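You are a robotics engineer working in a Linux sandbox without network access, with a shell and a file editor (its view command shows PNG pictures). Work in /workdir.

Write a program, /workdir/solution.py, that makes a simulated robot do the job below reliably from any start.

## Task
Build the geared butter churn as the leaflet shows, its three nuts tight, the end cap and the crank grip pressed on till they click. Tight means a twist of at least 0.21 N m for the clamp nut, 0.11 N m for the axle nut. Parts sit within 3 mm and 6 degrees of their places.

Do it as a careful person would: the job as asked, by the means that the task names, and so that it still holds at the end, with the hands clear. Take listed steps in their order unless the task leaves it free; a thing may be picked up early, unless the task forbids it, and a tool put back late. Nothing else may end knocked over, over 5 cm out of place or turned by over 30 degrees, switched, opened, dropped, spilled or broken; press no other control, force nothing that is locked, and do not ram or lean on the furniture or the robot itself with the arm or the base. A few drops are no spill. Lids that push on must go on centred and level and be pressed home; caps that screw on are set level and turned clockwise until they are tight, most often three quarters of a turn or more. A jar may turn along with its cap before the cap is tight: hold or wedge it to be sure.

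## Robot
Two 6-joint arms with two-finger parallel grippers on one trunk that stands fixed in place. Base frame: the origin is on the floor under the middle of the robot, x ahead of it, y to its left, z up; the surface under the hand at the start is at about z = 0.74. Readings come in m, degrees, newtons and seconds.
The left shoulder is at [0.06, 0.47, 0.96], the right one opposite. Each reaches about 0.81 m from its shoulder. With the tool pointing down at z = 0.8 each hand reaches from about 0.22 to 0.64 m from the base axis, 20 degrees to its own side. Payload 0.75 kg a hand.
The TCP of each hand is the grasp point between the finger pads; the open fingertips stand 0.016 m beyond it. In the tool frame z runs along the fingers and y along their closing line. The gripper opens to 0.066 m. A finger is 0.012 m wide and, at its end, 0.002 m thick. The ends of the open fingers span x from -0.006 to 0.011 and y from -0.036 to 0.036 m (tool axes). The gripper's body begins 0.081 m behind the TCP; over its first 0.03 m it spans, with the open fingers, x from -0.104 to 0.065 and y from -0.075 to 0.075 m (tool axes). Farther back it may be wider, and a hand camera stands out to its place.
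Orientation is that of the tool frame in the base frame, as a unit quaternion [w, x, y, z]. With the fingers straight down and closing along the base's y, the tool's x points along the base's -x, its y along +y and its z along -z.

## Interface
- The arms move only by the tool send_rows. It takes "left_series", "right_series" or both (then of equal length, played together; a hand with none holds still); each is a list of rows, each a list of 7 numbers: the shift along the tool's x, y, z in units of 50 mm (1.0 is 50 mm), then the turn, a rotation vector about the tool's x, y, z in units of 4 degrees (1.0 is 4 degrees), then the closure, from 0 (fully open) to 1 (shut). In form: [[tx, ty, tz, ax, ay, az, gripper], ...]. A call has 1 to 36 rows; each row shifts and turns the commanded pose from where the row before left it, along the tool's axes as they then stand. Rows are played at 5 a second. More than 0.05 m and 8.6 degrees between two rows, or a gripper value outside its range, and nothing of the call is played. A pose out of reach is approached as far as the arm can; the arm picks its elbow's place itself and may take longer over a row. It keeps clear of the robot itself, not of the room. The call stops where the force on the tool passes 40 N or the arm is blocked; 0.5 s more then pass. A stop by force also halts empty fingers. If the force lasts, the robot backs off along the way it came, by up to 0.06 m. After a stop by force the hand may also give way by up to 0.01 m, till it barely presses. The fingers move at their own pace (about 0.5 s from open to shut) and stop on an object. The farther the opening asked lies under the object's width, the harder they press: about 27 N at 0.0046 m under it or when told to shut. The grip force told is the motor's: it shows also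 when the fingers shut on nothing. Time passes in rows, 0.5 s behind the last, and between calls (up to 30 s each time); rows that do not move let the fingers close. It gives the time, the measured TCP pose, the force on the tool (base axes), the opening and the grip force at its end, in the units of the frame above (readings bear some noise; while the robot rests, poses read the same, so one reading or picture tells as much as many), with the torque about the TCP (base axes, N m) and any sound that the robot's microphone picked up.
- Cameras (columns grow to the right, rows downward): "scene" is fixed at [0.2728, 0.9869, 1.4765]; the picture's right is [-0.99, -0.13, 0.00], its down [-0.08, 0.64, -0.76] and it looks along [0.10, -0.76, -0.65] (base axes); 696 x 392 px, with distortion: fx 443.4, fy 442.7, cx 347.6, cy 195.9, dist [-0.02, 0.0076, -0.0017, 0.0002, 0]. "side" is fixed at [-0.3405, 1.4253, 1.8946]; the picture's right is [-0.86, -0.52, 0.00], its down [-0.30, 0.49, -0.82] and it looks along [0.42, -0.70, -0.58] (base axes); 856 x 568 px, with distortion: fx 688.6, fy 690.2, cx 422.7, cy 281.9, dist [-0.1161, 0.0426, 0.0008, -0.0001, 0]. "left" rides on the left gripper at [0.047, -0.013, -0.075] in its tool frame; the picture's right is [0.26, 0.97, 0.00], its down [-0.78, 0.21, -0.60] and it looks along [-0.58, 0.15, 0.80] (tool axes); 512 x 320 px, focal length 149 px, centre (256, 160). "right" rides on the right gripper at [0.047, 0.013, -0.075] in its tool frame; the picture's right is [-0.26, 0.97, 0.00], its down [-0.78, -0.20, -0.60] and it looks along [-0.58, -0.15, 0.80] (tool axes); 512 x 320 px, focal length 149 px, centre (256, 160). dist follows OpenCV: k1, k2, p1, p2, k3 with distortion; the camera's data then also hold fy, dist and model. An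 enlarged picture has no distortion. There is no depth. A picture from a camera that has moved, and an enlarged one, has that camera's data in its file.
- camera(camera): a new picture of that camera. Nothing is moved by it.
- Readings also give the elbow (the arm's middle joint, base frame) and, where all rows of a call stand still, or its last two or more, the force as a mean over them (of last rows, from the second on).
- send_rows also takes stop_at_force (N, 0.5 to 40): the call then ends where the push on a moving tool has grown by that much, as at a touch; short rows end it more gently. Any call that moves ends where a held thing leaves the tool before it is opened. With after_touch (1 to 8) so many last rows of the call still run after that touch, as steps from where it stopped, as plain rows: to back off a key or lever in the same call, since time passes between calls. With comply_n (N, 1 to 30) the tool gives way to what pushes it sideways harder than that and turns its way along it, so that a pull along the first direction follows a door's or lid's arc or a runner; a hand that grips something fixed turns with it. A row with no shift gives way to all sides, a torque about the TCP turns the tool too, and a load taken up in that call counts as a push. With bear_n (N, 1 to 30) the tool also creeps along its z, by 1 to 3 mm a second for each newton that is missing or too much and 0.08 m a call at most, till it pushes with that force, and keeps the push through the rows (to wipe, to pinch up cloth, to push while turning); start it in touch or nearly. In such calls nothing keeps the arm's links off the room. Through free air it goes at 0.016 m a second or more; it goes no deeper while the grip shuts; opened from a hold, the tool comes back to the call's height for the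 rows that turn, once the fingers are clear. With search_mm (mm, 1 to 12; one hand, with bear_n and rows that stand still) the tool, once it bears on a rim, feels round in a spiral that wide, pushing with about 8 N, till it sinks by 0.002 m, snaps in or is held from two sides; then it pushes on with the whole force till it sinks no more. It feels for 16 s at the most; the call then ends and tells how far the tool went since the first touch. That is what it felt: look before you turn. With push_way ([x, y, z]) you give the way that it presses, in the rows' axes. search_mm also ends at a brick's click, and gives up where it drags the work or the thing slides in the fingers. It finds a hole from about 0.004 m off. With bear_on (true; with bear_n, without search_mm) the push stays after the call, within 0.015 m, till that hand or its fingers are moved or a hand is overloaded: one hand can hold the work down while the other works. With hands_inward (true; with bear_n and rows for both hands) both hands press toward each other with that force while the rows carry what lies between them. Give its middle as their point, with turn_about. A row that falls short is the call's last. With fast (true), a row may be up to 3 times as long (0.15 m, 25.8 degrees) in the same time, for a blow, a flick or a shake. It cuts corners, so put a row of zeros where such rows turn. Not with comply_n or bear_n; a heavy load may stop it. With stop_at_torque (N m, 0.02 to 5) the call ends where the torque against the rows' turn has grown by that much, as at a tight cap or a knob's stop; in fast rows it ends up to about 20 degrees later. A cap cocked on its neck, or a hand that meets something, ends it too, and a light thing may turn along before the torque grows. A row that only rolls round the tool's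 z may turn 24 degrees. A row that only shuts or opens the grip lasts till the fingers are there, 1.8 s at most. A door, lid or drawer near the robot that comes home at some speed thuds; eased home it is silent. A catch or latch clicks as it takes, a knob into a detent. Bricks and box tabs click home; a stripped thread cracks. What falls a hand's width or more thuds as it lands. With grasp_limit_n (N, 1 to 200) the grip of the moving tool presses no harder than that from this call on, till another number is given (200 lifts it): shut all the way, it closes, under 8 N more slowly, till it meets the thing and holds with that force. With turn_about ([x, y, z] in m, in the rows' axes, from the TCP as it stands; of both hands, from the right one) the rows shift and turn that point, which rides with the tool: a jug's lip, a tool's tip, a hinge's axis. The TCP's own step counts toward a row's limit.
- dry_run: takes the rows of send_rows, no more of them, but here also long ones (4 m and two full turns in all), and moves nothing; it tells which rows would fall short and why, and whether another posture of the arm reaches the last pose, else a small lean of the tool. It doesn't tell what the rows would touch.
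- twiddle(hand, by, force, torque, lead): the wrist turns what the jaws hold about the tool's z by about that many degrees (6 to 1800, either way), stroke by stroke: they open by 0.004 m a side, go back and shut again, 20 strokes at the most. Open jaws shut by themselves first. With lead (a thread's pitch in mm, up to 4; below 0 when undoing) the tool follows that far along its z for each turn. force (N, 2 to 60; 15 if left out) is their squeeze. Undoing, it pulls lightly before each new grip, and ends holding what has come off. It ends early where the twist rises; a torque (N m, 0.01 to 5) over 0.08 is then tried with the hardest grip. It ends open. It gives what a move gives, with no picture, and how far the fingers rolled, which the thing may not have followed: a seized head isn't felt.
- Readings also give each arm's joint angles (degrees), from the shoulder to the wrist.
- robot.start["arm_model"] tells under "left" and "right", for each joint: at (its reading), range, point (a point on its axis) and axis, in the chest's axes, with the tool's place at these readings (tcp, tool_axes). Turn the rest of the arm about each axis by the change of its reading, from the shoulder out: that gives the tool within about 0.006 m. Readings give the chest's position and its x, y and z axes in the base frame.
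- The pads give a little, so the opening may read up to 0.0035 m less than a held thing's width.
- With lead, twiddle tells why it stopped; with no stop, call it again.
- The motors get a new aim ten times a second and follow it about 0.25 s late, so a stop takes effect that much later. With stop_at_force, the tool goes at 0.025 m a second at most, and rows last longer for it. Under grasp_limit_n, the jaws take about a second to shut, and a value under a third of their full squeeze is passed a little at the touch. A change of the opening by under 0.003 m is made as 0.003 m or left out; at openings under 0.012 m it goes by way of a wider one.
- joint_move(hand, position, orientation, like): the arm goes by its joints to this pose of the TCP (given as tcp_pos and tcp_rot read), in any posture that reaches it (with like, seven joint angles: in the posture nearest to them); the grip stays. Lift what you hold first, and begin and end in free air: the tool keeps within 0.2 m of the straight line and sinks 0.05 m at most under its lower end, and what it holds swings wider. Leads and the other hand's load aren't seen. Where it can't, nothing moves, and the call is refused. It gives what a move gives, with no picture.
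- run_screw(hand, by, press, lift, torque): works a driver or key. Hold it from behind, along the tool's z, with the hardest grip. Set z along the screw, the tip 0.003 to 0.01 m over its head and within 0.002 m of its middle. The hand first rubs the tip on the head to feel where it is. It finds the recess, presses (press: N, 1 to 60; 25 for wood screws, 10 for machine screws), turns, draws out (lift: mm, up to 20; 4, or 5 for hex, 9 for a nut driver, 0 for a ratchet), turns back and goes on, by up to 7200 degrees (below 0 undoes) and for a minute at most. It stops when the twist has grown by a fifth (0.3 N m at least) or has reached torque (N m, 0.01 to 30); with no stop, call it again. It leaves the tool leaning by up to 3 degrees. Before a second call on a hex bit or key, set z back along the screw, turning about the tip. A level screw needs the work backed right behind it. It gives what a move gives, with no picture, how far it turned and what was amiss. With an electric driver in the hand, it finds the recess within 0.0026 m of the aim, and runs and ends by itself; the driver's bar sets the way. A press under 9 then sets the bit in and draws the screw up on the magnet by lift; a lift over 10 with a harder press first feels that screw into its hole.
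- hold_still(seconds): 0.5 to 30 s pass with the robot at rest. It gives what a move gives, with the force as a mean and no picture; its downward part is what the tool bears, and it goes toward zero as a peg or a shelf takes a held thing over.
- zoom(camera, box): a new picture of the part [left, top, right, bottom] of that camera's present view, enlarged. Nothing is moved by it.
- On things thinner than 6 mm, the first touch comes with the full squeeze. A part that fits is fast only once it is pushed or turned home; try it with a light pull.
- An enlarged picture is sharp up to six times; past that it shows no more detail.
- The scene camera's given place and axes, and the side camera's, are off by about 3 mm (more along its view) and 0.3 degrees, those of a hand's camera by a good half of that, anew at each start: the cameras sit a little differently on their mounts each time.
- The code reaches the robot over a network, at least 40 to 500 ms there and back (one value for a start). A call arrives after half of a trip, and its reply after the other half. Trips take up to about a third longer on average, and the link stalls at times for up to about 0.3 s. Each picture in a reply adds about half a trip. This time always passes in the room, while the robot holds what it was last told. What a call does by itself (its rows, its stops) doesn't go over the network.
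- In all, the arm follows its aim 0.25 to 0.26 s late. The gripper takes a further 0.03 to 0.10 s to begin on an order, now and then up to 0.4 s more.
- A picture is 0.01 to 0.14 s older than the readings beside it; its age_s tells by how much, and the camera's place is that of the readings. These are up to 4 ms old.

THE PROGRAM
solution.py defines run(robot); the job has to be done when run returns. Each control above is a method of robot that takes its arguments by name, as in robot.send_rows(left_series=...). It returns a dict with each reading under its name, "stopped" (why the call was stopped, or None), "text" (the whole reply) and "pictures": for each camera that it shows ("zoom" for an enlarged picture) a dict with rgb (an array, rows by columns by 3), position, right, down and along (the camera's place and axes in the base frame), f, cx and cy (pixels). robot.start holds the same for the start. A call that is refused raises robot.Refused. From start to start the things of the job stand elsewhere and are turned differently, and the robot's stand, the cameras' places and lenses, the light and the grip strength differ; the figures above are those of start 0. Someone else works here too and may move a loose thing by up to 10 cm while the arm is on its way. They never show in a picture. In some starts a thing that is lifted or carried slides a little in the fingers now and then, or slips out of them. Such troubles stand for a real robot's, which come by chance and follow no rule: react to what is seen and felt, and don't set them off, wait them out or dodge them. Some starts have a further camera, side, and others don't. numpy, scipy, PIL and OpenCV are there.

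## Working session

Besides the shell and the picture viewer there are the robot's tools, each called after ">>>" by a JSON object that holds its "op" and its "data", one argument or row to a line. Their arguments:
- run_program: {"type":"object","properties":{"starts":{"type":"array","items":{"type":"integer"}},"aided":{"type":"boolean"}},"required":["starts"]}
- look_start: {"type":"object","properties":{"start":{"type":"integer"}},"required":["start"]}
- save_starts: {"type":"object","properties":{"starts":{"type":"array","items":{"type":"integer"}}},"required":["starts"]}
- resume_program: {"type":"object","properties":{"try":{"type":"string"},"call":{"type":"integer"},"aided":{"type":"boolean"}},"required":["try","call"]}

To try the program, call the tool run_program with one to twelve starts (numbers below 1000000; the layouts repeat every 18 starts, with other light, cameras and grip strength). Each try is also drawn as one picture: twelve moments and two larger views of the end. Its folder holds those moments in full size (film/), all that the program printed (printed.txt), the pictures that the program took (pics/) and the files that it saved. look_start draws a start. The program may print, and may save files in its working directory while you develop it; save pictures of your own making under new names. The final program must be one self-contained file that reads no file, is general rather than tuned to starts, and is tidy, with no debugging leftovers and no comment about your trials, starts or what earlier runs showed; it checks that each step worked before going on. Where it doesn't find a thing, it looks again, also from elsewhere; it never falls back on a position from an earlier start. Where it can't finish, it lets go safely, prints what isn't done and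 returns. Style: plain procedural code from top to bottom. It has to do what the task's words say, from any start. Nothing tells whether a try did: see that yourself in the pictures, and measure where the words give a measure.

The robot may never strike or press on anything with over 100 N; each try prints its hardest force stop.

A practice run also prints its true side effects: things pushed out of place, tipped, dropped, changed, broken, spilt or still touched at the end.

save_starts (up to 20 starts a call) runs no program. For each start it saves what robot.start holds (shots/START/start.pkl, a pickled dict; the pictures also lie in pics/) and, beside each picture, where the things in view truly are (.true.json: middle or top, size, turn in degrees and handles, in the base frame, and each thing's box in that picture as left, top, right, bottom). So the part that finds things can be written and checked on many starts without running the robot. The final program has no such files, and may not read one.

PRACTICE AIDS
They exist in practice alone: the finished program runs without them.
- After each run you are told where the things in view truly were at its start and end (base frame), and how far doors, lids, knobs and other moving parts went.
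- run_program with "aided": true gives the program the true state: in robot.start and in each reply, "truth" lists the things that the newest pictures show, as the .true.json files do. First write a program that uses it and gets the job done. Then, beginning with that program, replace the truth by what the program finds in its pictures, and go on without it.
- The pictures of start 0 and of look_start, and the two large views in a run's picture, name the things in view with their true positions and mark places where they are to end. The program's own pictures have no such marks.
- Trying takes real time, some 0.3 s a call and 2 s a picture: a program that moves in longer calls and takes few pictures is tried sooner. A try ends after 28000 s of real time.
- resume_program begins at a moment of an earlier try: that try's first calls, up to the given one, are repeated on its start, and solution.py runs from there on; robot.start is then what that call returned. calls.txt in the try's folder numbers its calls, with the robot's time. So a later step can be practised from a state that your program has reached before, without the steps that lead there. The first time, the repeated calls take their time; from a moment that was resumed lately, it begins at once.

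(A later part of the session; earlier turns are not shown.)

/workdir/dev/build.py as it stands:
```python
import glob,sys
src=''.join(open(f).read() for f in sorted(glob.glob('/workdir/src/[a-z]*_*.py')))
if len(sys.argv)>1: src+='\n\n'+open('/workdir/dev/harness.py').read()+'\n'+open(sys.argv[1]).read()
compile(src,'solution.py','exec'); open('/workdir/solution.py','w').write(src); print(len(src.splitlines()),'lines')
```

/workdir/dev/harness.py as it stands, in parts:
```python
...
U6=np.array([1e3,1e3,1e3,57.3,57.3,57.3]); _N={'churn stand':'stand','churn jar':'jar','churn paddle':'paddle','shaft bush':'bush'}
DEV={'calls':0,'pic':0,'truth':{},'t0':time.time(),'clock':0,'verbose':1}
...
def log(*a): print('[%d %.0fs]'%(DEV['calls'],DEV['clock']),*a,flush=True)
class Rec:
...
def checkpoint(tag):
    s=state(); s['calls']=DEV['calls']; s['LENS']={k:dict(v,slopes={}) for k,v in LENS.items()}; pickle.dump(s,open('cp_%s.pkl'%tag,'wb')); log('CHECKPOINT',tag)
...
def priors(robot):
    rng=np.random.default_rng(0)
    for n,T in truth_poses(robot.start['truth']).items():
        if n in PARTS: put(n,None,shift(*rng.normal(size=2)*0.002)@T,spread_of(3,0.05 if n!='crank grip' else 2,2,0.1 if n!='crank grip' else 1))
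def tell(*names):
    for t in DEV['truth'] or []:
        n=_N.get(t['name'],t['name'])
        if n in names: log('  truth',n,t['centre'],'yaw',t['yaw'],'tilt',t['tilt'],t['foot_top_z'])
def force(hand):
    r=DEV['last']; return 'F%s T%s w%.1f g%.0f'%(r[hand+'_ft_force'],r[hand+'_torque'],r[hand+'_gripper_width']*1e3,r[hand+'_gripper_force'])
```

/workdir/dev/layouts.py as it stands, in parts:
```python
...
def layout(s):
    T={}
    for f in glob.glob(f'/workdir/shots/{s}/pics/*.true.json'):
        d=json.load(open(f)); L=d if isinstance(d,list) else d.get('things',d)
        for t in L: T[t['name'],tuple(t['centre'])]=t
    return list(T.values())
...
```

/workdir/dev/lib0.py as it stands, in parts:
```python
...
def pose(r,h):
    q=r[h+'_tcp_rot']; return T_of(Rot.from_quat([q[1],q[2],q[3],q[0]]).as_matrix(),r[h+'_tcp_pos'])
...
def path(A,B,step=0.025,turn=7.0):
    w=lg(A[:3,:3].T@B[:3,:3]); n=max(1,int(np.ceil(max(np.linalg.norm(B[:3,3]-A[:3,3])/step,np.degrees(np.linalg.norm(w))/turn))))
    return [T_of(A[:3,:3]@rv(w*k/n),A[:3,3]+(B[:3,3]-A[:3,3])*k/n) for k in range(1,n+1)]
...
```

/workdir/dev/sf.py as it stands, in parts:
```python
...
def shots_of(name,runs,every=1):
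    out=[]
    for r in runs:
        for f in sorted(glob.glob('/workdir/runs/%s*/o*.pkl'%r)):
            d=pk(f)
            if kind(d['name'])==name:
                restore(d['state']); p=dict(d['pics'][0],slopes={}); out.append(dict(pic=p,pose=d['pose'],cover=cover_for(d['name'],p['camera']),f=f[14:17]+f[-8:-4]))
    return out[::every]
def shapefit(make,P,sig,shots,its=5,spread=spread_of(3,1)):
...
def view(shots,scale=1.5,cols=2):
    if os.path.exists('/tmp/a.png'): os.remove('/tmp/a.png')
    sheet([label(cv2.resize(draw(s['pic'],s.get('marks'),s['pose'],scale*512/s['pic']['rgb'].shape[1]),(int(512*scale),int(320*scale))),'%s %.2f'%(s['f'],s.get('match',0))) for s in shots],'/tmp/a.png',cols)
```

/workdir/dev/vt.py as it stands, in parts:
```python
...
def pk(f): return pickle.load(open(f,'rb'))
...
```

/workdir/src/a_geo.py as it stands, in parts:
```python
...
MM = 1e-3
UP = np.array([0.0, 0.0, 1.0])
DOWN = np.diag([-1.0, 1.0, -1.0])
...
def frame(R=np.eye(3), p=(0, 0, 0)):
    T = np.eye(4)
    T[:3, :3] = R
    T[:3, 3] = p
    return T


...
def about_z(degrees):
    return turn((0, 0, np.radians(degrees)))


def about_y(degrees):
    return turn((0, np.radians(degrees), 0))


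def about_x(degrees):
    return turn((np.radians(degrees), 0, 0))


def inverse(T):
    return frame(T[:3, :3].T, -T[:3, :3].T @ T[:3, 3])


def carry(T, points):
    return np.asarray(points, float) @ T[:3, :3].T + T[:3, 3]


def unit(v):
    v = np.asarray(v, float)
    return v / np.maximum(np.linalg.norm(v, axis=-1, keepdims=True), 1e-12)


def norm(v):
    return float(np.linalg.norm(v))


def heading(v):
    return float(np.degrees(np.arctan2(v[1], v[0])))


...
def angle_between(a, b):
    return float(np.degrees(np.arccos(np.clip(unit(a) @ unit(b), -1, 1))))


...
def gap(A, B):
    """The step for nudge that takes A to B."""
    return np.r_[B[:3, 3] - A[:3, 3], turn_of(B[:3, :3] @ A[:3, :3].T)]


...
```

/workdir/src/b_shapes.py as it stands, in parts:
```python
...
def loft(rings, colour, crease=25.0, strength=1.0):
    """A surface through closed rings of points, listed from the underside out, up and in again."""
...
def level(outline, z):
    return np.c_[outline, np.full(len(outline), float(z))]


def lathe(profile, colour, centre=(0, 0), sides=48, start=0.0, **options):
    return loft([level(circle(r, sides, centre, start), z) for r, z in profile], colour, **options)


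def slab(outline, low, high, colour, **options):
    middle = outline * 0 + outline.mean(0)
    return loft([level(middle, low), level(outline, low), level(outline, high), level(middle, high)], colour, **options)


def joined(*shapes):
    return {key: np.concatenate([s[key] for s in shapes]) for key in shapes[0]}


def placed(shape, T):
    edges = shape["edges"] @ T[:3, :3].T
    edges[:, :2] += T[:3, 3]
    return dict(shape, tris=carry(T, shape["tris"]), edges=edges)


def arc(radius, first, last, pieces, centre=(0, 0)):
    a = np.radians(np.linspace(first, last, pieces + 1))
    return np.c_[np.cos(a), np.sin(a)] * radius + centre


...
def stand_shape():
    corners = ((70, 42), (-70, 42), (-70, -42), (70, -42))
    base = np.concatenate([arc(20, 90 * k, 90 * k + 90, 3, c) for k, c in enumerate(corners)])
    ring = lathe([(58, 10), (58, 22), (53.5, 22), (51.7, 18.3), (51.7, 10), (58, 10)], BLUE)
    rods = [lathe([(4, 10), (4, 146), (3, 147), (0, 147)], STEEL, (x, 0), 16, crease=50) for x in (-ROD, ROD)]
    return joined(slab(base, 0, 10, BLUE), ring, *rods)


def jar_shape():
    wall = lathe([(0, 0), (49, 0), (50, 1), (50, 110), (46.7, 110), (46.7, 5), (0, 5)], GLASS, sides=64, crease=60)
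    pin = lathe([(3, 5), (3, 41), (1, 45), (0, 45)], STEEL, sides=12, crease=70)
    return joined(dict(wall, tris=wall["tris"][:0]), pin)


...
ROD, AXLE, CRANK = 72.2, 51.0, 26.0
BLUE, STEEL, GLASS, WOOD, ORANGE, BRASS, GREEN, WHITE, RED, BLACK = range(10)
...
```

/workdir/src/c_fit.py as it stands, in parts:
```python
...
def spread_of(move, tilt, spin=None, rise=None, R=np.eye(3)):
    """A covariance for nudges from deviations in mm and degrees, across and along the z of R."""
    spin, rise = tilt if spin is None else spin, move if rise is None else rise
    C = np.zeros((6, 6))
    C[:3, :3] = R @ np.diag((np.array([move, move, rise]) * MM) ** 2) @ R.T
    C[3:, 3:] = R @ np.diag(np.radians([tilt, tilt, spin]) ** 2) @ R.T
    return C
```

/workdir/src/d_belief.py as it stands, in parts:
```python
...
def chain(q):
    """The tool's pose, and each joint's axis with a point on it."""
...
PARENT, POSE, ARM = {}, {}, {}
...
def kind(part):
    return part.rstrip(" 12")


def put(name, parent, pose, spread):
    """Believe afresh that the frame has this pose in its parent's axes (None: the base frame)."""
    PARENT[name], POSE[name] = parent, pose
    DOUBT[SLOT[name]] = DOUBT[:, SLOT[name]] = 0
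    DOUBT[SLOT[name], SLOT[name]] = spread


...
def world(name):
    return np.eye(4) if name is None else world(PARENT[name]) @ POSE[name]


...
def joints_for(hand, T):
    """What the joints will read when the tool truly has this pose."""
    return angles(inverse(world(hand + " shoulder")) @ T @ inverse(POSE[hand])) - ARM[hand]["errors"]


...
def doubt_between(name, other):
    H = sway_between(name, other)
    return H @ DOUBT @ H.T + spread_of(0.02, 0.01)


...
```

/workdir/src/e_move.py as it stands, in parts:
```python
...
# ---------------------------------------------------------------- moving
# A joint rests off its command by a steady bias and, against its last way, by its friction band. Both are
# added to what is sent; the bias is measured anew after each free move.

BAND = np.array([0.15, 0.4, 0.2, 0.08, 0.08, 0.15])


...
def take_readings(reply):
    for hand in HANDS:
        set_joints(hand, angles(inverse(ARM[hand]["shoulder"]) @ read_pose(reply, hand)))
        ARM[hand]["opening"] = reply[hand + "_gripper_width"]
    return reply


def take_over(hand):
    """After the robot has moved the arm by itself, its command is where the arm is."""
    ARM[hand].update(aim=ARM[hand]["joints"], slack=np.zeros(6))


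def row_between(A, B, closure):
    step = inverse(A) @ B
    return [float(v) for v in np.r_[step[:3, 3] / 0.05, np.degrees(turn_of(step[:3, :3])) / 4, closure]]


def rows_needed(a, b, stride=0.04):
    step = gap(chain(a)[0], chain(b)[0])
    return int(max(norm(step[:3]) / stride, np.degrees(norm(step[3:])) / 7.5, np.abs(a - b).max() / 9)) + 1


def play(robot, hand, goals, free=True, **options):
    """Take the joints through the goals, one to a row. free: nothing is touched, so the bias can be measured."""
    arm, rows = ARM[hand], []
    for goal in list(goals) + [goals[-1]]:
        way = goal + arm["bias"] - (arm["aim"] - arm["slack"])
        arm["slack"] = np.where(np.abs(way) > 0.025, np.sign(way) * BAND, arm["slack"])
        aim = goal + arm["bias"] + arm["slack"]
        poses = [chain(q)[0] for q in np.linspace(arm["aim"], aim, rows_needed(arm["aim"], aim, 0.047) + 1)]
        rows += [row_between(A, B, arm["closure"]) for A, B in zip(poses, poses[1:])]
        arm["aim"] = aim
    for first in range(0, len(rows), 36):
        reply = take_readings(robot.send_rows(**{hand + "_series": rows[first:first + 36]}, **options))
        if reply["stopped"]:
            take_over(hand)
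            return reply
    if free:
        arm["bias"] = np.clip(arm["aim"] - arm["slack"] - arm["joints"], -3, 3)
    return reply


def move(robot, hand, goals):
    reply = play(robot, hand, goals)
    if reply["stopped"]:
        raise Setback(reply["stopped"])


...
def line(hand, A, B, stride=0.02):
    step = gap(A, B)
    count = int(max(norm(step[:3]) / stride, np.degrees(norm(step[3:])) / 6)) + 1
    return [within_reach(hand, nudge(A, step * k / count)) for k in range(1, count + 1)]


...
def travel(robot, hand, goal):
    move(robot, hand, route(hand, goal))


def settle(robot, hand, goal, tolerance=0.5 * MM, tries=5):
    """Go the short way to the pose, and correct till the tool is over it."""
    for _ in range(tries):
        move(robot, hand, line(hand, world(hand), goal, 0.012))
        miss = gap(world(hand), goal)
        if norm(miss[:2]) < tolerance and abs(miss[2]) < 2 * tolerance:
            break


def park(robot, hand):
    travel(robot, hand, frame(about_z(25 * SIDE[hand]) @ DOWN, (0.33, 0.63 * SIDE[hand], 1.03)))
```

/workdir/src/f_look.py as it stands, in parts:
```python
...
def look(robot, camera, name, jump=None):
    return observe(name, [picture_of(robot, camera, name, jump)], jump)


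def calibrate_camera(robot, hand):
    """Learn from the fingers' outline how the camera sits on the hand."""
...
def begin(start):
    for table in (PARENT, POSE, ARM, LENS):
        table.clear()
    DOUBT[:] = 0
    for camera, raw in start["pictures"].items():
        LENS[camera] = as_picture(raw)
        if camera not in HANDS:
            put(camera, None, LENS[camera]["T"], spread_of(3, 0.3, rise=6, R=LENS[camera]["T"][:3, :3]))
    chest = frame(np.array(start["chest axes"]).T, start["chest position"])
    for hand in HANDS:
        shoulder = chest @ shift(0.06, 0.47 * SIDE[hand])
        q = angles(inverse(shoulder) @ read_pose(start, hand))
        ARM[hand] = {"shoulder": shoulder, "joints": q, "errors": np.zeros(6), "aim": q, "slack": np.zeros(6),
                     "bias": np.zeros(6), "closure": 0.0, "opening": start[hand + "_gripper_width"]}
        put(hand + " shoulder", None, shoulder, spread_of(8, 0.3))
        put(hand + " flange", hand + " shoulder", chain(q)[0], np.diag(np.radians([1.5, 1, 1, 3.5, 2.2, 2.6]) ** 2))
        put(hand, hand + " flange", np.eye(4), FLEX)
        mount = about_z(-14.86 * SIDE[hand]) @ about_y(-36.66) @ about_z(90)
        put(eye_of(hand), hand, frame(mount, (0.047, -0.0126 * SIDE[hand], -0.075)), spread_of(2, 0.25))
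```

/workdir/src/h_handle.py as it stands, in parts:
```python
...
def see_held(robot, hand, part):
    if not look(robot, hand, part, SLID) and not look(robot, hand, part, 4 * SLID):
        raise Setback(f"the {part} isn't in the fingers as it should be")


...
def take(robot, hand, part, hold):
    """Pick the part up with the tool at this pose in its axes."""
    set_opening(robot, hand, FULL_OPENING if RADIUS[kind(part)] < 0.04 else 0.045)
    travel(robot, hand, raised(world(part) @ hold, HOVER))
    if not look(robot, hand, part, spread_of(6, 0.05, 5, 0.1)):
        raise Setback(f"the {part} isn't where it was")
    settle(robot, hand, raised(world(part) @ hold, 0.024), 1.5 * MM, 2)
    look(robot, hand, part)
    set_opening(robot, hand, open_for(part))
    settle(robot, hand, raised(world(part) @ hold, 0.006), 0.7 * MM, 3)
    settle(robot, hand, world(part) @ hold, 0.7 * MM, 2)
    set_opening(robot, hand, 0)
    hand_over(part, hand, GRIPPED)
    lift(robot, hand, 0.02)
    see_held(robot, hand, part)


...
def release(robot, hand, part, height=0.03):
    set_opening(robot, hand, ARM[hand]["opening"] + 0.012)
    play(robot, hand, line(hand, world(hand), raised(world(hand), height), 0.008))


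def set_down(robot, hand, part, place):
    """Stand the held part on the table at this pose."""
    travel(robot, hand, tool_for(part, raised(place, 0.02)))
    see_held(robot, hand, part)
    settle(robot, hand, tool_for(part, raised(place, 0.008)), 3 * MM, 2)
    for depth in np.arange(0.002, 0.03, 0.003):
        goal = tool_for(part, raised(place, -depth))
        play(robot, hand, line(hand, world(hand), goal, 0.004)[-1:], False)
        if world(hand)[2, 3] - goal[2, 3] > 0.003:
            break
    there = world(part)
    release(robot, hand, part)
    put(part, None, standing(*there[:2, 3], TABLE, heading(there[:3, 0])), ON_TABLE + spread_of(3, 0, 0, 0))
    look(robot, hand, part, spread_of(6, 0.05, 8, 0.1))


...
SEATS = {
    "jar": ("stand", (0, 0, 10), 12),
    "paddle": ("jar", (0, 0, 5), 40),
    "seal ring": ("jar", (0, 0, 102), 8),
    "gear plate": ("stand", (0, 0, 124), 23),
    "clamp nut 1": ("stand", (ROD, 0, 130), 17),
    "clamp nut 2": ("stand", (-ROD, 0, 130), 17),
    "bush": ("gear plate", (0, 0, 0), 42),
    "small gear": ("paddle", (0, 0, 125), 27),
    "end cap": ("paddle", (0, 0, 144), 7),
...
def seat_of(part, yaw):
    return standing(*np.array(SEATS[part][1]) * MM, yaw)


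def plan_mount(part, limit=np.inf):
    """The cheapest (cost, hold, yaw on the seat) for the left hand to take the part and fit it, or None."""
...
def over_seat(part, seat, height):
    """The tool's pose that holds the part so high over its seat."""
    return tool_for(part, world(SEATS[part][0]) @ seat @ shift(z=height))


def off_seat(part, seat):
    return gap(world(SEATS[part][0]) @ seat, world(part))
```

View /tmp/a.png

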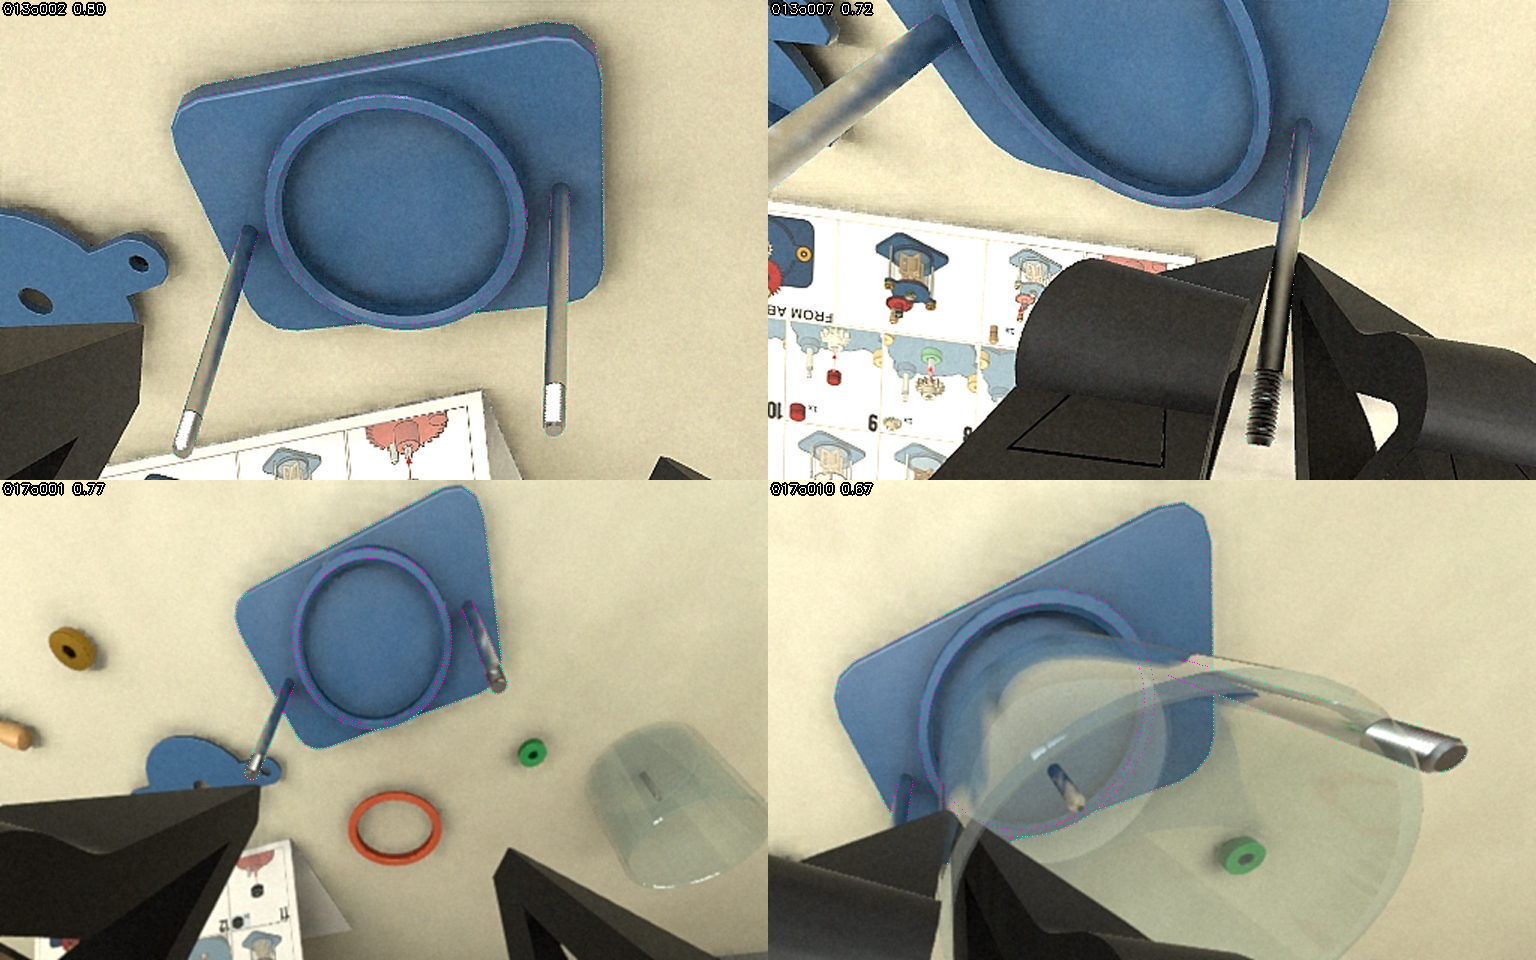

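```bash
cd /workdir; cat > /tmp/s.py <<'E'
import sys; sys.path.insert(0,'/workdir/dev')
from sf import *
def make(P):
    def rim(i):
        a,b,c=P['a']-P['c'],P['b']-P['c'],P['c']-i
        return np.concatenate([arc(c,90*k,90*k+90,3,q) for k,q in enumerate(((a,b),(-a,b),(-a,-b),(a,-b)))])
    base=loft([level(rim(0)*0,P['z0']),level(rim(0),P['z0']),level(rim(0),P['h1']),level(rim(0)*0,P['h1'])],BLUE)
    ring=lathe([(P['ro'],P['h1']),(P['ro'],P['hr']),(P['rc'],P['hr']),(P['rc'],P['h1']),(0,P['h1'])],BLUE)
    rods=[lathe([(P['rr'],P['h1']),(P['rr'],P['hq']),(P['rt'],P['ht']),(0,P['ht'])],STEEL,(x,0),16,crease=50) for x in (-P['x'],P['x'])]
    return joined(base,ring,*rods)
P=dict(a=90,b=62,c=20,z0=3,h1=13,ro=58,hr=26,rc=53.5,rr=4,hq=145,rt=2.9,ht=147,x=72.2)
sh=shots_of('stand',['013','015','016','017']); print(len(sh))
P=shapefit(make,P,{k:2 for k in P if k not in('ht','a')},sh,7)
def makej(P):
    wall = lathe([(0, 0), (P['r']-1, 0), (P['r'], 1), (P['r'], P['h']), (P['ri'], P['h']), (P['ri'], P['hb']), (0, P['hb'])], GLASS, sides=64, crease=60)
    pin = lathe([(P['rp'], P['hb']), (P['rp'], P['hq']), (P['rt'], P['hp']), (0, P['hp'])], STEEL, sides=12, crease=70)
    return joined(dict(wall, tris=wall["tris"][:0]), pin)
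P=dict(r=50,h=110,ri=46.7,hb=5,rp=3,hq=41,rt=1,hp=45)
sh=shots_of('jar',['017']); P=shapefit(makej,P,{k:2 for k in P if k not in('h',)},sh,7)
def makep(P):
    w=P['w']-4
    corners = ((w, P['h']-4), (-w, P['h']-4), (-w, P['z0']+4), (w, P['z0']+4))
    face = np.concatenate([arc(4, 90 * k, 90 * k + 90, 2, c) for k, c in enumerate(corners)])
    blade = placed(slab(face, -P['t'], P['t'], WOOD, crease=60), frame(about_x(90)))
    square = P['s'] * np.sqrt(2)
    return joined(blade, placed(blade, frame(about_z(90))),
                  lathe([(0, 0), (P['rh'], 0), (P['rh'], P['hh']-3), (P['rh']-2.5, P['hh']), (0, P['hh'])], WOOD, sides=24, crease=70),
                  lathe([(P['rs'], P['hh']), (P['rs'], P['hs']), (0, P['hs'])], STEEL, sides=16),
                  lathe([(square, P['hs']), (square, P['hq']-3), (0.7 * square, P['hq']), (0, P['hq'])], STEEL, sides=4, start=45),
                  lathe([(P['rp'], P['hq']), (P['rp'], 149.8), (P['rp']-0.9, 151), (0, 151)], STEEL, sides=12, crease=70))
P=dict(w=40,h=66,z0=0,t=3,s=2.9,rh=9,hh=74,rs=4,hs=124,hq=144,rp=2)
sh2=shots_of('paddle',['017']); P=shapefit(makep,P,{k:1 for k in P if k not in('w',)},sh2,7)
view([sh[1],sh[-1],sh2[1],sh2[-1]])
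E
python3 /tmp/s.py | grep -v '^[1-5] '
```

```text
13
0 13 match 0.677
6 13 match 0.713
b=61.92(0.03) c=19.73(0.09) z0=2.53(0.20) h1=12.13(0.12) ro=57.99(0.04) hr=24.95(0.12) rc=53.40(0.04) rr=3.95(0.01) hq=144.78(0.20) rt=3.02(0.05) x=72.34(0.05)
0 10 match 0.613
6 10 match 0.661
r=51.38(0.17) ri=47.73(0.16) hb=4.79(0.34) rp=3.05(0.05) hq=42.19(0.52) rt=1.00(2.00) hp=45.00(2.00)
0 7 match 0.715
6 7 match 0.749
h=65.72(0.14) z0=-1.07(0.38) t=2.86(0.02) s=2.83(0.02) rh=9.08(0.05) hh=72.88(0.35) rs=3.98(0.03) hs=123.67(0.19) hq=144.10(0.13) rp=2.05(0.03)
```

```bash
cd /workdir; cat > /tmp/l.py <<'E'
import sys; sys.path.insert(0,'/workdir/dev')
from layouts import *
for s in (0,5,14):
    for t in layout(s):
        if s==0 or 'churn' in t['name']: print(s,t['name'],t['size'],t['foot_top_z'])
    st=pk('/workdir/shots/%d/start.pkl'%s); print({k:(p['f'],p['cx'],p['cy']) for k,p in st['pictures'].items()})
E
python3 /tmp/l.py
```

```text
0 churn stand [0.18, 0.124, 0.147] [0.74, 0.887]
0 churn jar [0.1, 0.1, 0.11] [0.74, 0.85]
0 churn paddle [0.08, 0.08, 0.151] [0.74, 0.891]
0 seal ring [0.104, 0.104, 0.012] [0.74, 0.752]
0 gear plate [0.172, 0.12, 0.063] [0.74, 0.803]
0 shaft bush [0.024, 0.023, 0.016] [0.74, 0.756]
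0 small gear [0.035, 0.035, 0.018] [0.74, 0.758]
0 large gear [0.075, 0.075, 0.028] [0.74, 0.768]
0 clamp nut [0.028, 0.027, 0.016] [0.74, 0.756]
0 clamp nut [0.028, 0.027, 0.016] [0.74, 0.756]
0 axle nut [0.025, 0.024, 0.016] [0.74, 0.756]
0 end cap [0.016, 0.016, 0.015] [0.74, 0.755]
0 crank grip [0.023, 0.023, 0.048] [0.738, 0.764]
0 leaflet [0.42, 0.193, 0.265] [0.74, 1.005]
{'scene': (443.4, 347.6, 195.9), 'right': (149.0, 256.0, 160.0), 'left': (149.0, 256.0, 160.0), 'side': (688.6, 422.7, 281.9)}
5 churn stand [0.18, 0.124, 0.147] [0.74, 0.887]
5 churn jar [0.1, 0.1, 0.11] [0.74, 0.85]
5 churn paddle [0.08, 0.08, 0.151] [0.74, 0.891]
{'scene': (449.0, 347.6, 195.9), 'right': (149.0, 256.0, 160.0), 'left': (149.0, 256.0, 160.0), 'side': (624.3, 422.7, 281.9)}
14 churn stand [0.18, 0.124, 0.147] [0.74, 0.887]
14 churn jar [0.1, 0.1, 0.11] [0.74, 0.85]
14 churn paddle [0.08, 0.08, 0.151] [0.74, 0.891]
{'scene': (480.5, 347.6, 195.9), 'right': (149.0, 256.0, 160.0), 'left': (149.0, 256.0, 160.0), 'side': (688.6, 422.7, 281.9)}
```

```bash
cd /workdir; cat > /tmp/s.py <<'E'
import sys; sys.path.insert(0,'/workdir/dev')
from sf import *
def makej(P):
    wall = lathe([(0, 0), (P['r']-3, 0), (P['r'], P['z0']), (P['r'], P['h']), (P['ri'], P['h']), (P['ri'], P['hb']), (0, P['hb'])], GLASS, sides=64, crease=60)
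    pin = lathe([(P['rp'], P['hb']), (P['rp'], P['hq']), (P['rt'], P['hp']), (0, P['hp'])], STEEL, sides=12, crease=70)
    return joined(dict(wall, tris=wall["tris"][:0]), pin)
P=dict(r=50,h=110,z0=3.5,ri=46.7,hb=6,rp=3,hq=42,rt=1,hp=46)
sh=shots_of('jar',['017']); P=shapefit(makej,P,{k:2 for k in P if k not in('h','r')},sh,7)
view([sh[1],sh[2],sh[-4],sh[-1]])
E
python3 /tmp/s.py | grep -v '^[1-5] '
```

```text
0 10 match 0.623
6 10 match 0.661
z0=4.11(0.43) ri=46.45(0.01) hb=7.63(0.13) rp=2.97(0.05) hq=44.16(0.44) rt=1.00(2.00) hp=46.00(2.00)
```

View /tmp/a.png

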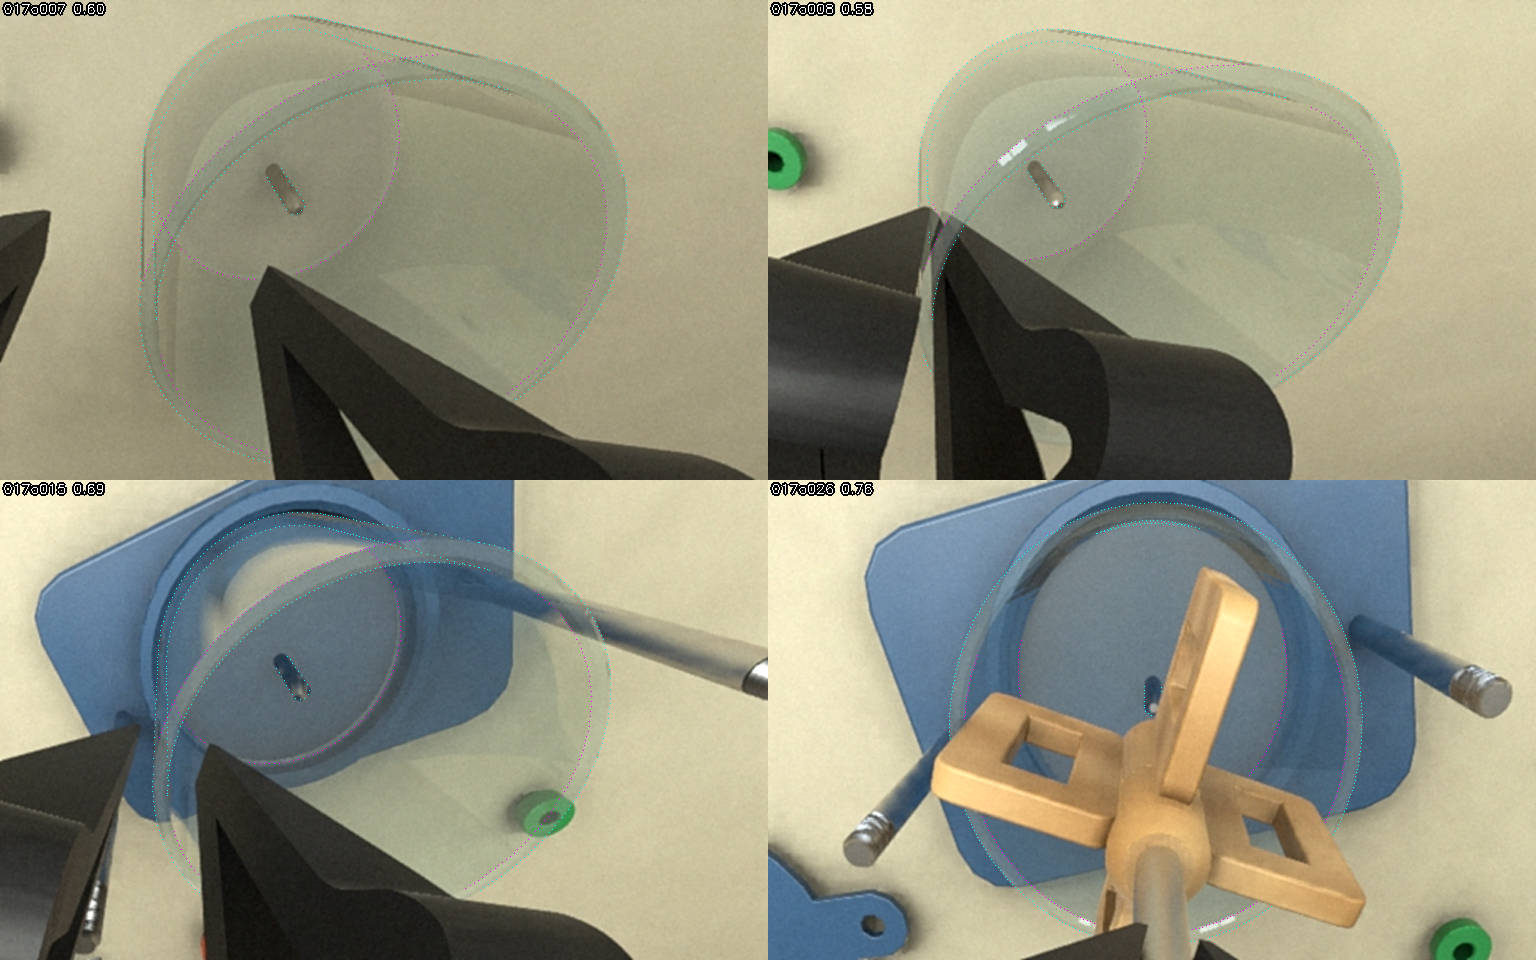

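```bash
cd /workdir; cat > /tmp/s.py <<'E'
import sys; sys.path.insert(0,'/workdir/dev')
from sf import *
def makej(P):
    wall = joined(lathe([(P['r']-3, 0), (P['r'], P['z0']), (P['r'], P['h']), (P['ri'], P['h']), (P['ri'], 10)], GLASS, sides=64, crease=60),lathe([(P['rf']+0.1,P['hb']+0.3),(P['rf'],P['hb']),(0,P['hb'])],GLASS))
    pin = lathe([(P['rp'], P['hb']), (P['rp'], P['hq']), (P['rt'], P['hp']), (0, P['hp'])], STEEL, sides=12, crease=70)
    return joined(dict(wall, tris=wall["tris"][:0]), pin)
for rf,hb in((42,6),(43,14),(46.5,7.6),(40,20)):
    P=dict(r=50,h=110,z0=4,ri=46.5,hb=hb,rf=rf,rp=3,hq=44,rt=1,hp=46)
    sh=shots_of('jar',['017']); P=shapefit(makej,P,{k:3 for k in P if k not in('h','r')},sh,7)
E
python3 /tmp/s.py | grep -v '^[0-5] '
```

```text
6 10 match 0.607
z0=4.28(0.47) ri=46.46(0.01) hb=10.86(0.23) rf=42.57(0.07) rp=2.98(0.05) hq=44.35(0.38) rt=1.00(3.00) hp=46.00(3.00)
6 10 match 0.612
z0=4.28(0.47) ri=46.46(0.01) hb=12.38(0.20) rf=43.90(0.07) rp=2.99(0.05) hq=44.50(0.38) rt=1.00(3.00) hp=46.00(3.00)
6 10 match 0.667
z0=4.37(0.47) ri=46.46(0.01) hb=7.81(0.17) rf=46.40(0.04) rp=2.96(0.05) hq=44.53(0.34) rt=1.00(3.00) hp=46.00(3.00)
6 10 match 0.610
z0=4.18(0.47) ri=46.46(0.01) hb=17.84(0.22) rf=40.33(0.08) rp=3.02(0.06) hq=44.43(0.37) rt=1.00(3.00) hp=46.00(3.00)
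```

```bash
cd /workdir; python3 - <<'E'
s=open('src/b_shapes.py').read()
s=s.replace('''    ring = lathe([(58, 10), (58, 22), (53.5, 22), (51.7, 18.3), (51.7, 10), (58, 10)], BLUE)
    rods = [lathe([(4, 10), (4, 146), (3, 147), (0, 147)], STEEL, (x, 0), 16, crease=50) for x in (-ROD, ROD)]
    return joined(slab(base, 0, 10, BLUE), ring, *rods)''','''    ring = lathe([(58, 12.3), (58, 25), (53.4, 25), (53.2, 18), (53.2, 12.3), (58, 12.3)], BLUE)
    rods = [lathe([(4, 12.3), (4, 146), (3, 147), (0, 147)], STEEL, (x, 0), 16, crease=50) for x in (-ROD, ROD)]
    return joined(slab(base, 2.7, 12.3, BLUE), ring, *rods)''')
s=s.replace('''[(0, 0), (49, 0), (50, 1), (50, 110), (46.7, 110), (46.7, 5), (0, 5)]''','''[(0, 0), (47, 0), (50, 4.2), (50, 110), (46.45, 110), (46.45, 7.6), (0, 7.6)]''')
s=s.replace('''[(3, 5), (3, 41), (1, 45), (0, 45)]''','''[(3, 7.6), (3, 44.3), (1, 46), (0, 46)]''')
open('src/b_shapes.py','w').write(s)

s=open('src/e_move.py').read()
s=s.replace('''# A joint rests off its command by a steady bias and, against its last way, by its friction band. Both are
# added to what is sent; the bias is measured anew after each free move.

BAND = np.array([0.15, 0.4, 0.2, 0.08, 0.08, 0.15])
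''','''# A joint rests off its command by a steady bias and, against its way, by its friction band. Both are added
# to what is sent, and the bias is corrected after each free move.

BAND = np.array([0.25, 0.55, 0.33, 0.08, 0.06, 0.2])
LEAST_STEP = np.array([0.25, 0.2, 0.25, 0, 0, 0])
''')
s=s.replace('''    ARM[hand].update(aim=ARM[hand]["joints"], slack=np.zeros(6))''','''    ARM[hand]["aim"] = ARM[hand]["joints"]''')
old=s[s.index("    arm, rows = ARM[hand], []"):s.index("def move(")]
new='''    arm, rows = ARM[hand], []
    first, way = arm["joints"], np.zeros(6)
    for before, goal in zip([first] + list(goals), list(goals) + [goals[-1]]):
        step = goal - before
        way = np.where(step * way < 0, step, way + step)
        aim = goal + arm["bias"] + BAND * np.clip(way / 0.2, -1, 1)
        poses = [chain(q)[0] for q in np.linspace(arm["aim"], aim, rows_needed(arm["aim"], aim, 0.047) + 1)]
        rows += [row_between(A, B, arm["closure"]) for A, B in zip(poses, poses[1:])]
        arm["aim"] = aim
    for k in range(0, len(rows), 36):
        reply = take_readings(robot.send_rows(**{hand + "_series": rows[k:k + 36]}, **options))
        if reply["stopped"]:
            take_over(hand)
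            return reply
    if free:
        miss = goals[-1] - arm["joints"]
        trust = np.where((np.abs(goals[-1] - first).max() > 10) | (np.abs(miss) > 0.45), 0.85, 0.45)
        arm["bias"] = np.clip(arm["bias"] + trust * miss, -4, 4)
    return reply


'''
s=s.replace(old,new)
old=s[s.index("def settle("):s.index("def park(")]
new='''def glide(hand, goal, point=(0, 0, 0), stride=0.012):
    """A straight way to the pose. Joints that would hardly move stay put, and the wrist brings the point into line."""
    path, q = line(hand, world(hand), goal, stride), ARM[hand]["joints"]
    stay = np.abs(path[-1] - q) < LEAST_STEP
    trim = np.where(stay, q - path[-1], 0)
    _, axes, points = chain(path[-1] + ARM[hand]["errors"])
    arms = carry(inverse(world(hand + " shoulder")) @ goal, point) - points
    J = np.c_[np.cross(axes, arms) / (0.2 * MM, 0.2 * MM, 2 * MM), axes / np.radians([0.3, 0.3, 0.1])].T
    trim[3:] = np.linalg.lstsq(J[:, 3:], -J @ trim, rcond=None)[0]
    return [np.where(stay, q, p + trim) for p in path]


def settle(robot, hand, goal, tolerance=0.6 * MM, point=(0, 0, 0)):
    """Go the short way to the pose, and correct till the point, which rides with the tool, is over its place."""
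    for _ in range(5):
        move(robot, hand, glide(hand, goal, point))
        miss = carry(goal, point) - carry(world(hand), point)
        if norm(miss[:2]) < tolerance and abs(miss[2]) < tolerance + 1.0 * MM:
            break


'''
s=s.replace(old,new)
open('src/e_move.py','w').write(s)
s=open('src/f_look.py').read()
s=s.replace('''"aim": q, "slack": np.zeros(6),
                     "bias": np.zeros(6), "closure"''','''"aim": q, "bias": np.zeros(6),
                     "closure"''')
open('src/f_look.py','w').write(s)
s=open('src/h_handle.py').read()
s=s.replace("0.024), 1.5 * MM, 2)","0.024), 2.5 * MM)").replace("0.006), 0.7 * MM, 3)","0.008), 1.0 * MM)").replace("@ hold, 0.7 * MM, 2)","@ hold, 0.8 * MM)").replace("3 * MM, 2)","3 * MM)")
s=s.replace("(0, 0, 10), 12","(0, 0, 14), 12").replace("(0, 0, 5), 40","(0, 0, 6), 40").replace("(0, 0, 124), 23","(0, 0, 128), 19").replace("0, 130), 17","0, 134), 13").replace("(0, 0, 0), 42","(0, 0, 0), 43").replace("(0, 0, 125), 27","(0, 0, 124), 27")
open('src/h_handle.py','w').write(s)
E
cat > dev/x3.py <<'E'
def approach(robot,part,yaw,top=None,also=(),hs=(0.012,0.004)):
    hand='left'; parent,_,entry=SEATS[part]; seat=seat_of(part,yaw); top=entry*MM if top is None else top
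    travel(robot,hand,over_seat(part,seat,top+0.025))
    for h in hs:
        see_held(robot,hand,part)
        for n in (parent,)+also: look(robot,hand,n)
        c=DEV['calls']; settle(robot,hand,over_seat(part,seat,top+h),0.6*MM if h<0.01 else 2*MM,POSE[part][:3,3]); log('settled',DEV['calls']-c,off_seat(part,seat)*U6,'sd',np.sqrt(np.diag(doubt_between(part,parent)))*U6)
    return seat
def down(robot,part,seat,hs):
    for h in hs:
        goal=over_seat(part,seat,h*MM); play(robot,'left',glide('left',goal,POSE[part][:3,3]),False); off=off_seat(part,seat)*U6; log('h',h,'off',off.round(1),force('left'))
        if off[2]-h>5: break
def start_up(robot):
    robot=Rec(robot); begin(robot.start); priors(robot); DEV['keep']=1; hand='left'
    park(robot,'right')
    c=world('stand')[:3,3]; S=ARM[hand]['shoulder'][:3,3]; az=heading(c-S); p=S+unit((c-S)*(1,1,0))*min(norm((c-S)[:2])-0.04,0.52); p[2]=1.03
    travel(robot,hand,frame(about_z(az)@about_y(-15)@DOWN,p)); calibrate_camera(robot,hand); log(POSE['left camera'][:3,3]*1e3)
    for n in ('stand','stand','seal ring','gear plate','bush'): look(robot,hand,n)
    return robot
def fetch(robot,part):
    t=time.process_time(); c,G,yaw=plan_mount(part); log('plan',part,round(c,2),'yaw',yaw,'tilt %.0f'%angle_between(G[:3,2],-UP),joints_for('left',world(part)@G),joints_for('left',world(SEATS[part][0])@seat_of(part,yaw)@G),'%.1fs'%(time.process_time()-t))
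    take(robot,'left',part,G); log(force('left'),'in hand',(gap(inverse(G),POSE[part])*U6).round(1)); tell(kind(part)); return yaw
def let(robot,part,seat):
    release(robot,'left',part); put(part,SEATS[part][0],seat,spread_of(1,0.5,5,1)); look(robot,'left',part,spread_of(3,3)); log('seated',gap(seat,POSE[part])*U6); tell(kind(part),SEATS[part][0]); checkpoint(part.replace(' ',''))
E
cp dev/x3.py dev/xbase.py; cat >> dev/x3.py <<'E'
def run(robot):
    robot=start_up(robot)
    yaw=fetch(robot,'jar'); seat=approach(robot,'jar',yaw); down(robot,'jar',seat,(9,3,0,-2,-4)); let(robot,'jar',seat)
    yaw=fetch(robot,'paddle'); seat=approach(robot,'paddle',yaw,0.105,('stand',)); settle(robot,'left',over_seat('paddle',seat,0.044),point=POSE['paddle'][:3,3]); down(robot,'paddle',seat,(36,20,4,0,-2,-4)); let(robot,'paddle',seat)
    yaw=fetch(robot,'seal ring'); seat=approach(robot,'seal ring',yaw,0.045,('stand',),(0.012,-0.02,-0.033)); down(robot,'seal ring',seat,(8,4,0,-2,-4)); let(robot,'seal ring',seat)
    yaw=fetch(robot,'gear plate'); seat=approach(robot,'gear plate',yaw,0.043,('paddle',),(0.012,0.004,-0.02)); down(robot,'gear plate',seat,(19,16,12,6,0,-2,-4)); let(robot,'gear plate',seat)
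E
python3 dev/build.py dev/x3.py
```

```text
1208 lines
```

>>> {"op": "run_program", "data": {
  "starts": [0],
  "aided": true
}}

```text
start 0: the program ran to its end; ended at 175 s after 169 calls; force stops 0; side effects: none; picture: runs/021_start0/film.png
truly, at the start (base frame, m): churn stand middle [0.454, 0.229, 0.814], turned -85.0 degrees; churn jar middle [0.627, 0.451, 0.795], turned 114.0 degrees; churn paddle middle [0.422, 0.591, 0.816], turned 21.0 degrees; seal ring middle [0.636, 0.203, 0.746], turned -142.0 degrees; gear plate middle [0.538, 0.028, 0.771], turned -90.0 degrees; shaft bush middle [0.575, 0.347, 0.748], turned 125.0 degrees; small gear middle [0.295, 0.221, 0.749], turned -172.0 degrees; large gear middle [0.361, -0.253, 0.754], turned -15.0 degrees; clamp nut middle [0.311, 0.314, 0.748], turned -61.0 degrees; clamp nut middle [0.397, 0.002, 0.748], turned 97.0 degrees; axle nut middle [0.284, 0.071, 0.748], turned 123.0 degrees; end cap middle [0.387, 0.427, 0.747], turned -54.0 degrees; crank grip middle [0.432, -0.119, 0.751], turned -132.0 degrees; leaflet middle [0.732, -0.122, 0.873], turned -86.0 degrees
truly, at the end (base frame, m): churn stand middle [0.454, 0.229, 0.814], turned -85.0 degrees; churn jar middle [0.455, 0.229, 0.809], turned 92.0 degrees; churn paddle middle [0.455, 0.229, 0.836], turned -31.0 degrees; seal ring middle [0.455, 0.229, 0.862], turned -143.0 degrees; gear plate middle [0.461, 0.23, 0.892], turned -85.0 degrees; shaft bush middle [0.575, 0.347, 0.748], turned 125.0 degrees; small gear middle [0.295, 0.221, 0.749], turned -172.0 degrees; large gear middle [0.361, -0.253, 0.754], turned -15.0 degrees; clamp nut middle [0.311, 0.314, 0.748], turned -61.0 degrees; clamp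 nut middle [0.397, 0.002, 0.748], turned 97.0 degrees; axle nut middle [0.284, 0.071, 0.748], turned 123.0 degrees; end cap middle [0.387, 0.427, 0.747], turned -54.0 degrees; crank grip middle [0.432, -0.119, 0.751], turned -132.0 degrees; leaflet middle [0.732, -0.122, 0.873], turned -86.0 degrees
.82  73.67] 0.0s
[129 139s]  o37 left gear plate m0.40 n782 z1.1 d [-0.7  0.3  2.8 -0.2  0.3  0.1] s7
[129 139s]     wide m0.53 [ 0.1  5.   5.2 -0.4  0.1 -0.2]
[132 141s]  o38 left gear plate m0.71 n789 z1.0 d [-1.6  0.6  1.5  0.3  0.2  0.5] s10
[142 152s]  o39 left gear plate m0.69 n872 z1.0 d [-0.2  1.   1.3 -0.3 -0.1  0.3] s3
[142 152s] F[13.8, -8.5, -7.7] T[0.02, -0.13, -0.06] w21.1 g26 in hand [ 1.4 -0.  -0.4 -0.2 -0.1  0. ]
[142 152s]   truth gear plate [0.534, 0.032, 0.777] yaw -90.0 tilt 2 [0.744, 0.81]
[144 156s]  o40 left gear plate m0.66 n872 z1.0 d [-0.1  0.1 -0.1 -0.1 -0.  -0. ] s1
[145 156s]  o41 left stand m0.00 n0 z1.9 d [0. 0. 0. 0. 0. 0.] s250
[146 156s]  o42 left paddle m0.00 n0 z4.2 d [0. 0. 0. 0. 0. 0.] s250
[147 158s] settled 1 [ 0.6   1.63 57.16 -0.08 -0.67 -0.27] sd [1.22 1.27 1.12 0.34 0.33 0.39]
[148 158s]  o43 left gear plate m0.67 n872 z1.0 d [-0.   0.  -0.1 -0.1  0.   0. ] s0
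[149 158s]  o44 left stand m0.00 n0 z1.9 d [0. 0. 0. 0. 0. 0.] s250
[150 158s]  o45 left paddle m0.00 n0 z4.0 d [0. 0. 0. 0. 0. 0.] s250
[151 159s] settled 1 [-0.39  0.02 47.71 -0.04 -0.08  0.31] sd [1.22 1.28 1.11 0.33 0.32 0.38]
[152 159s]  o46 left gear plate m0.68 n876 z1.0 d [ 0.  0. -0. -0. -0. -0.] s0
[153 159s]  o47 left stand m0.00 n0 z1.8 d [0. 0. 0. 0. 0. 0.] s250
[154 159s]  o48 left paddle m0.00 n0 z3.9 d [0. 0. 0. 0. 0. 0.] s250
[159 165s] settled 5 [ 0.61 -0.28 24.8  -0.04 -0.17 -0.06] sd [1.25 1.32 1.11 0.33 0.31 0.38]
[160 166s] h 19 off [ 0.5  0.2 18.8  0.1 -0.1  0.1] F[-0.3, 1.0, -0.6] T[-0.01, 0.0, -0.05] w21.1 g27
[161 167s] h 16 off [ 0.2  0.3 16.4  0.1  0.2  0.1] F[-4.0, 2.1, -0.5] T[0.02, -0.06, -0.03] w21.1 g27
[162 168s] h 12 off [ 0.1 -0.2 12.8 -0.1  0.   0.2] F[1.5, -1.3, 1.0] T[0.09, 0.0, -0.07] w21.1 g27
[163 169s] h 6 off [ 0.2 -0.3  6.5 -0.2 -0.1  0.2] F[1.2, 0.2, 1.2] T[0.06, 0.01, -0.03] w21.1 g27
[164 170s] h 0 off [ 0.3 -0.6  2.6 -0.3  0.1  0.1] F[-1.5, 0.1, 1.7] T[0.04, 0.11, -0.1] w21.1 g27
[165 171s] h -2 off [ 0.4 -0.5 -1.6 -0.4 -0.1 -0. ] F[1.6, -0.2, 2.5] T[0.08, -0.01, -0.06] w21.1 g27
[166 172s] h -4 off [ 0.5 -0.5 -1.7 -0.4 -0.1 -0. ] F[-1.1, -1.1, 2.3] T[0.07, -0.1, -0.06] w21.1 g27
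[169 175s]  o49 left gear plate m0.68 n718 z1.0 d [ 0.4 -0.2 -1.7  0.3 -0.  -0.2] s2
[169 175s] seated [ 0.15  0.18 -0.75 -0.01  0.2  -0.24]
[169 175s]   truth stand [0.454, 0.229, 0.814] yaw -85.0 tilt 0 [0.74, 0.887]
[169 175s]   truth gear plate [0.461, 0.23, 0.892] yaw -85.0 tilt 0 [0.861, 0.924]
[169 175s] CHECKPOINT gearplate
```

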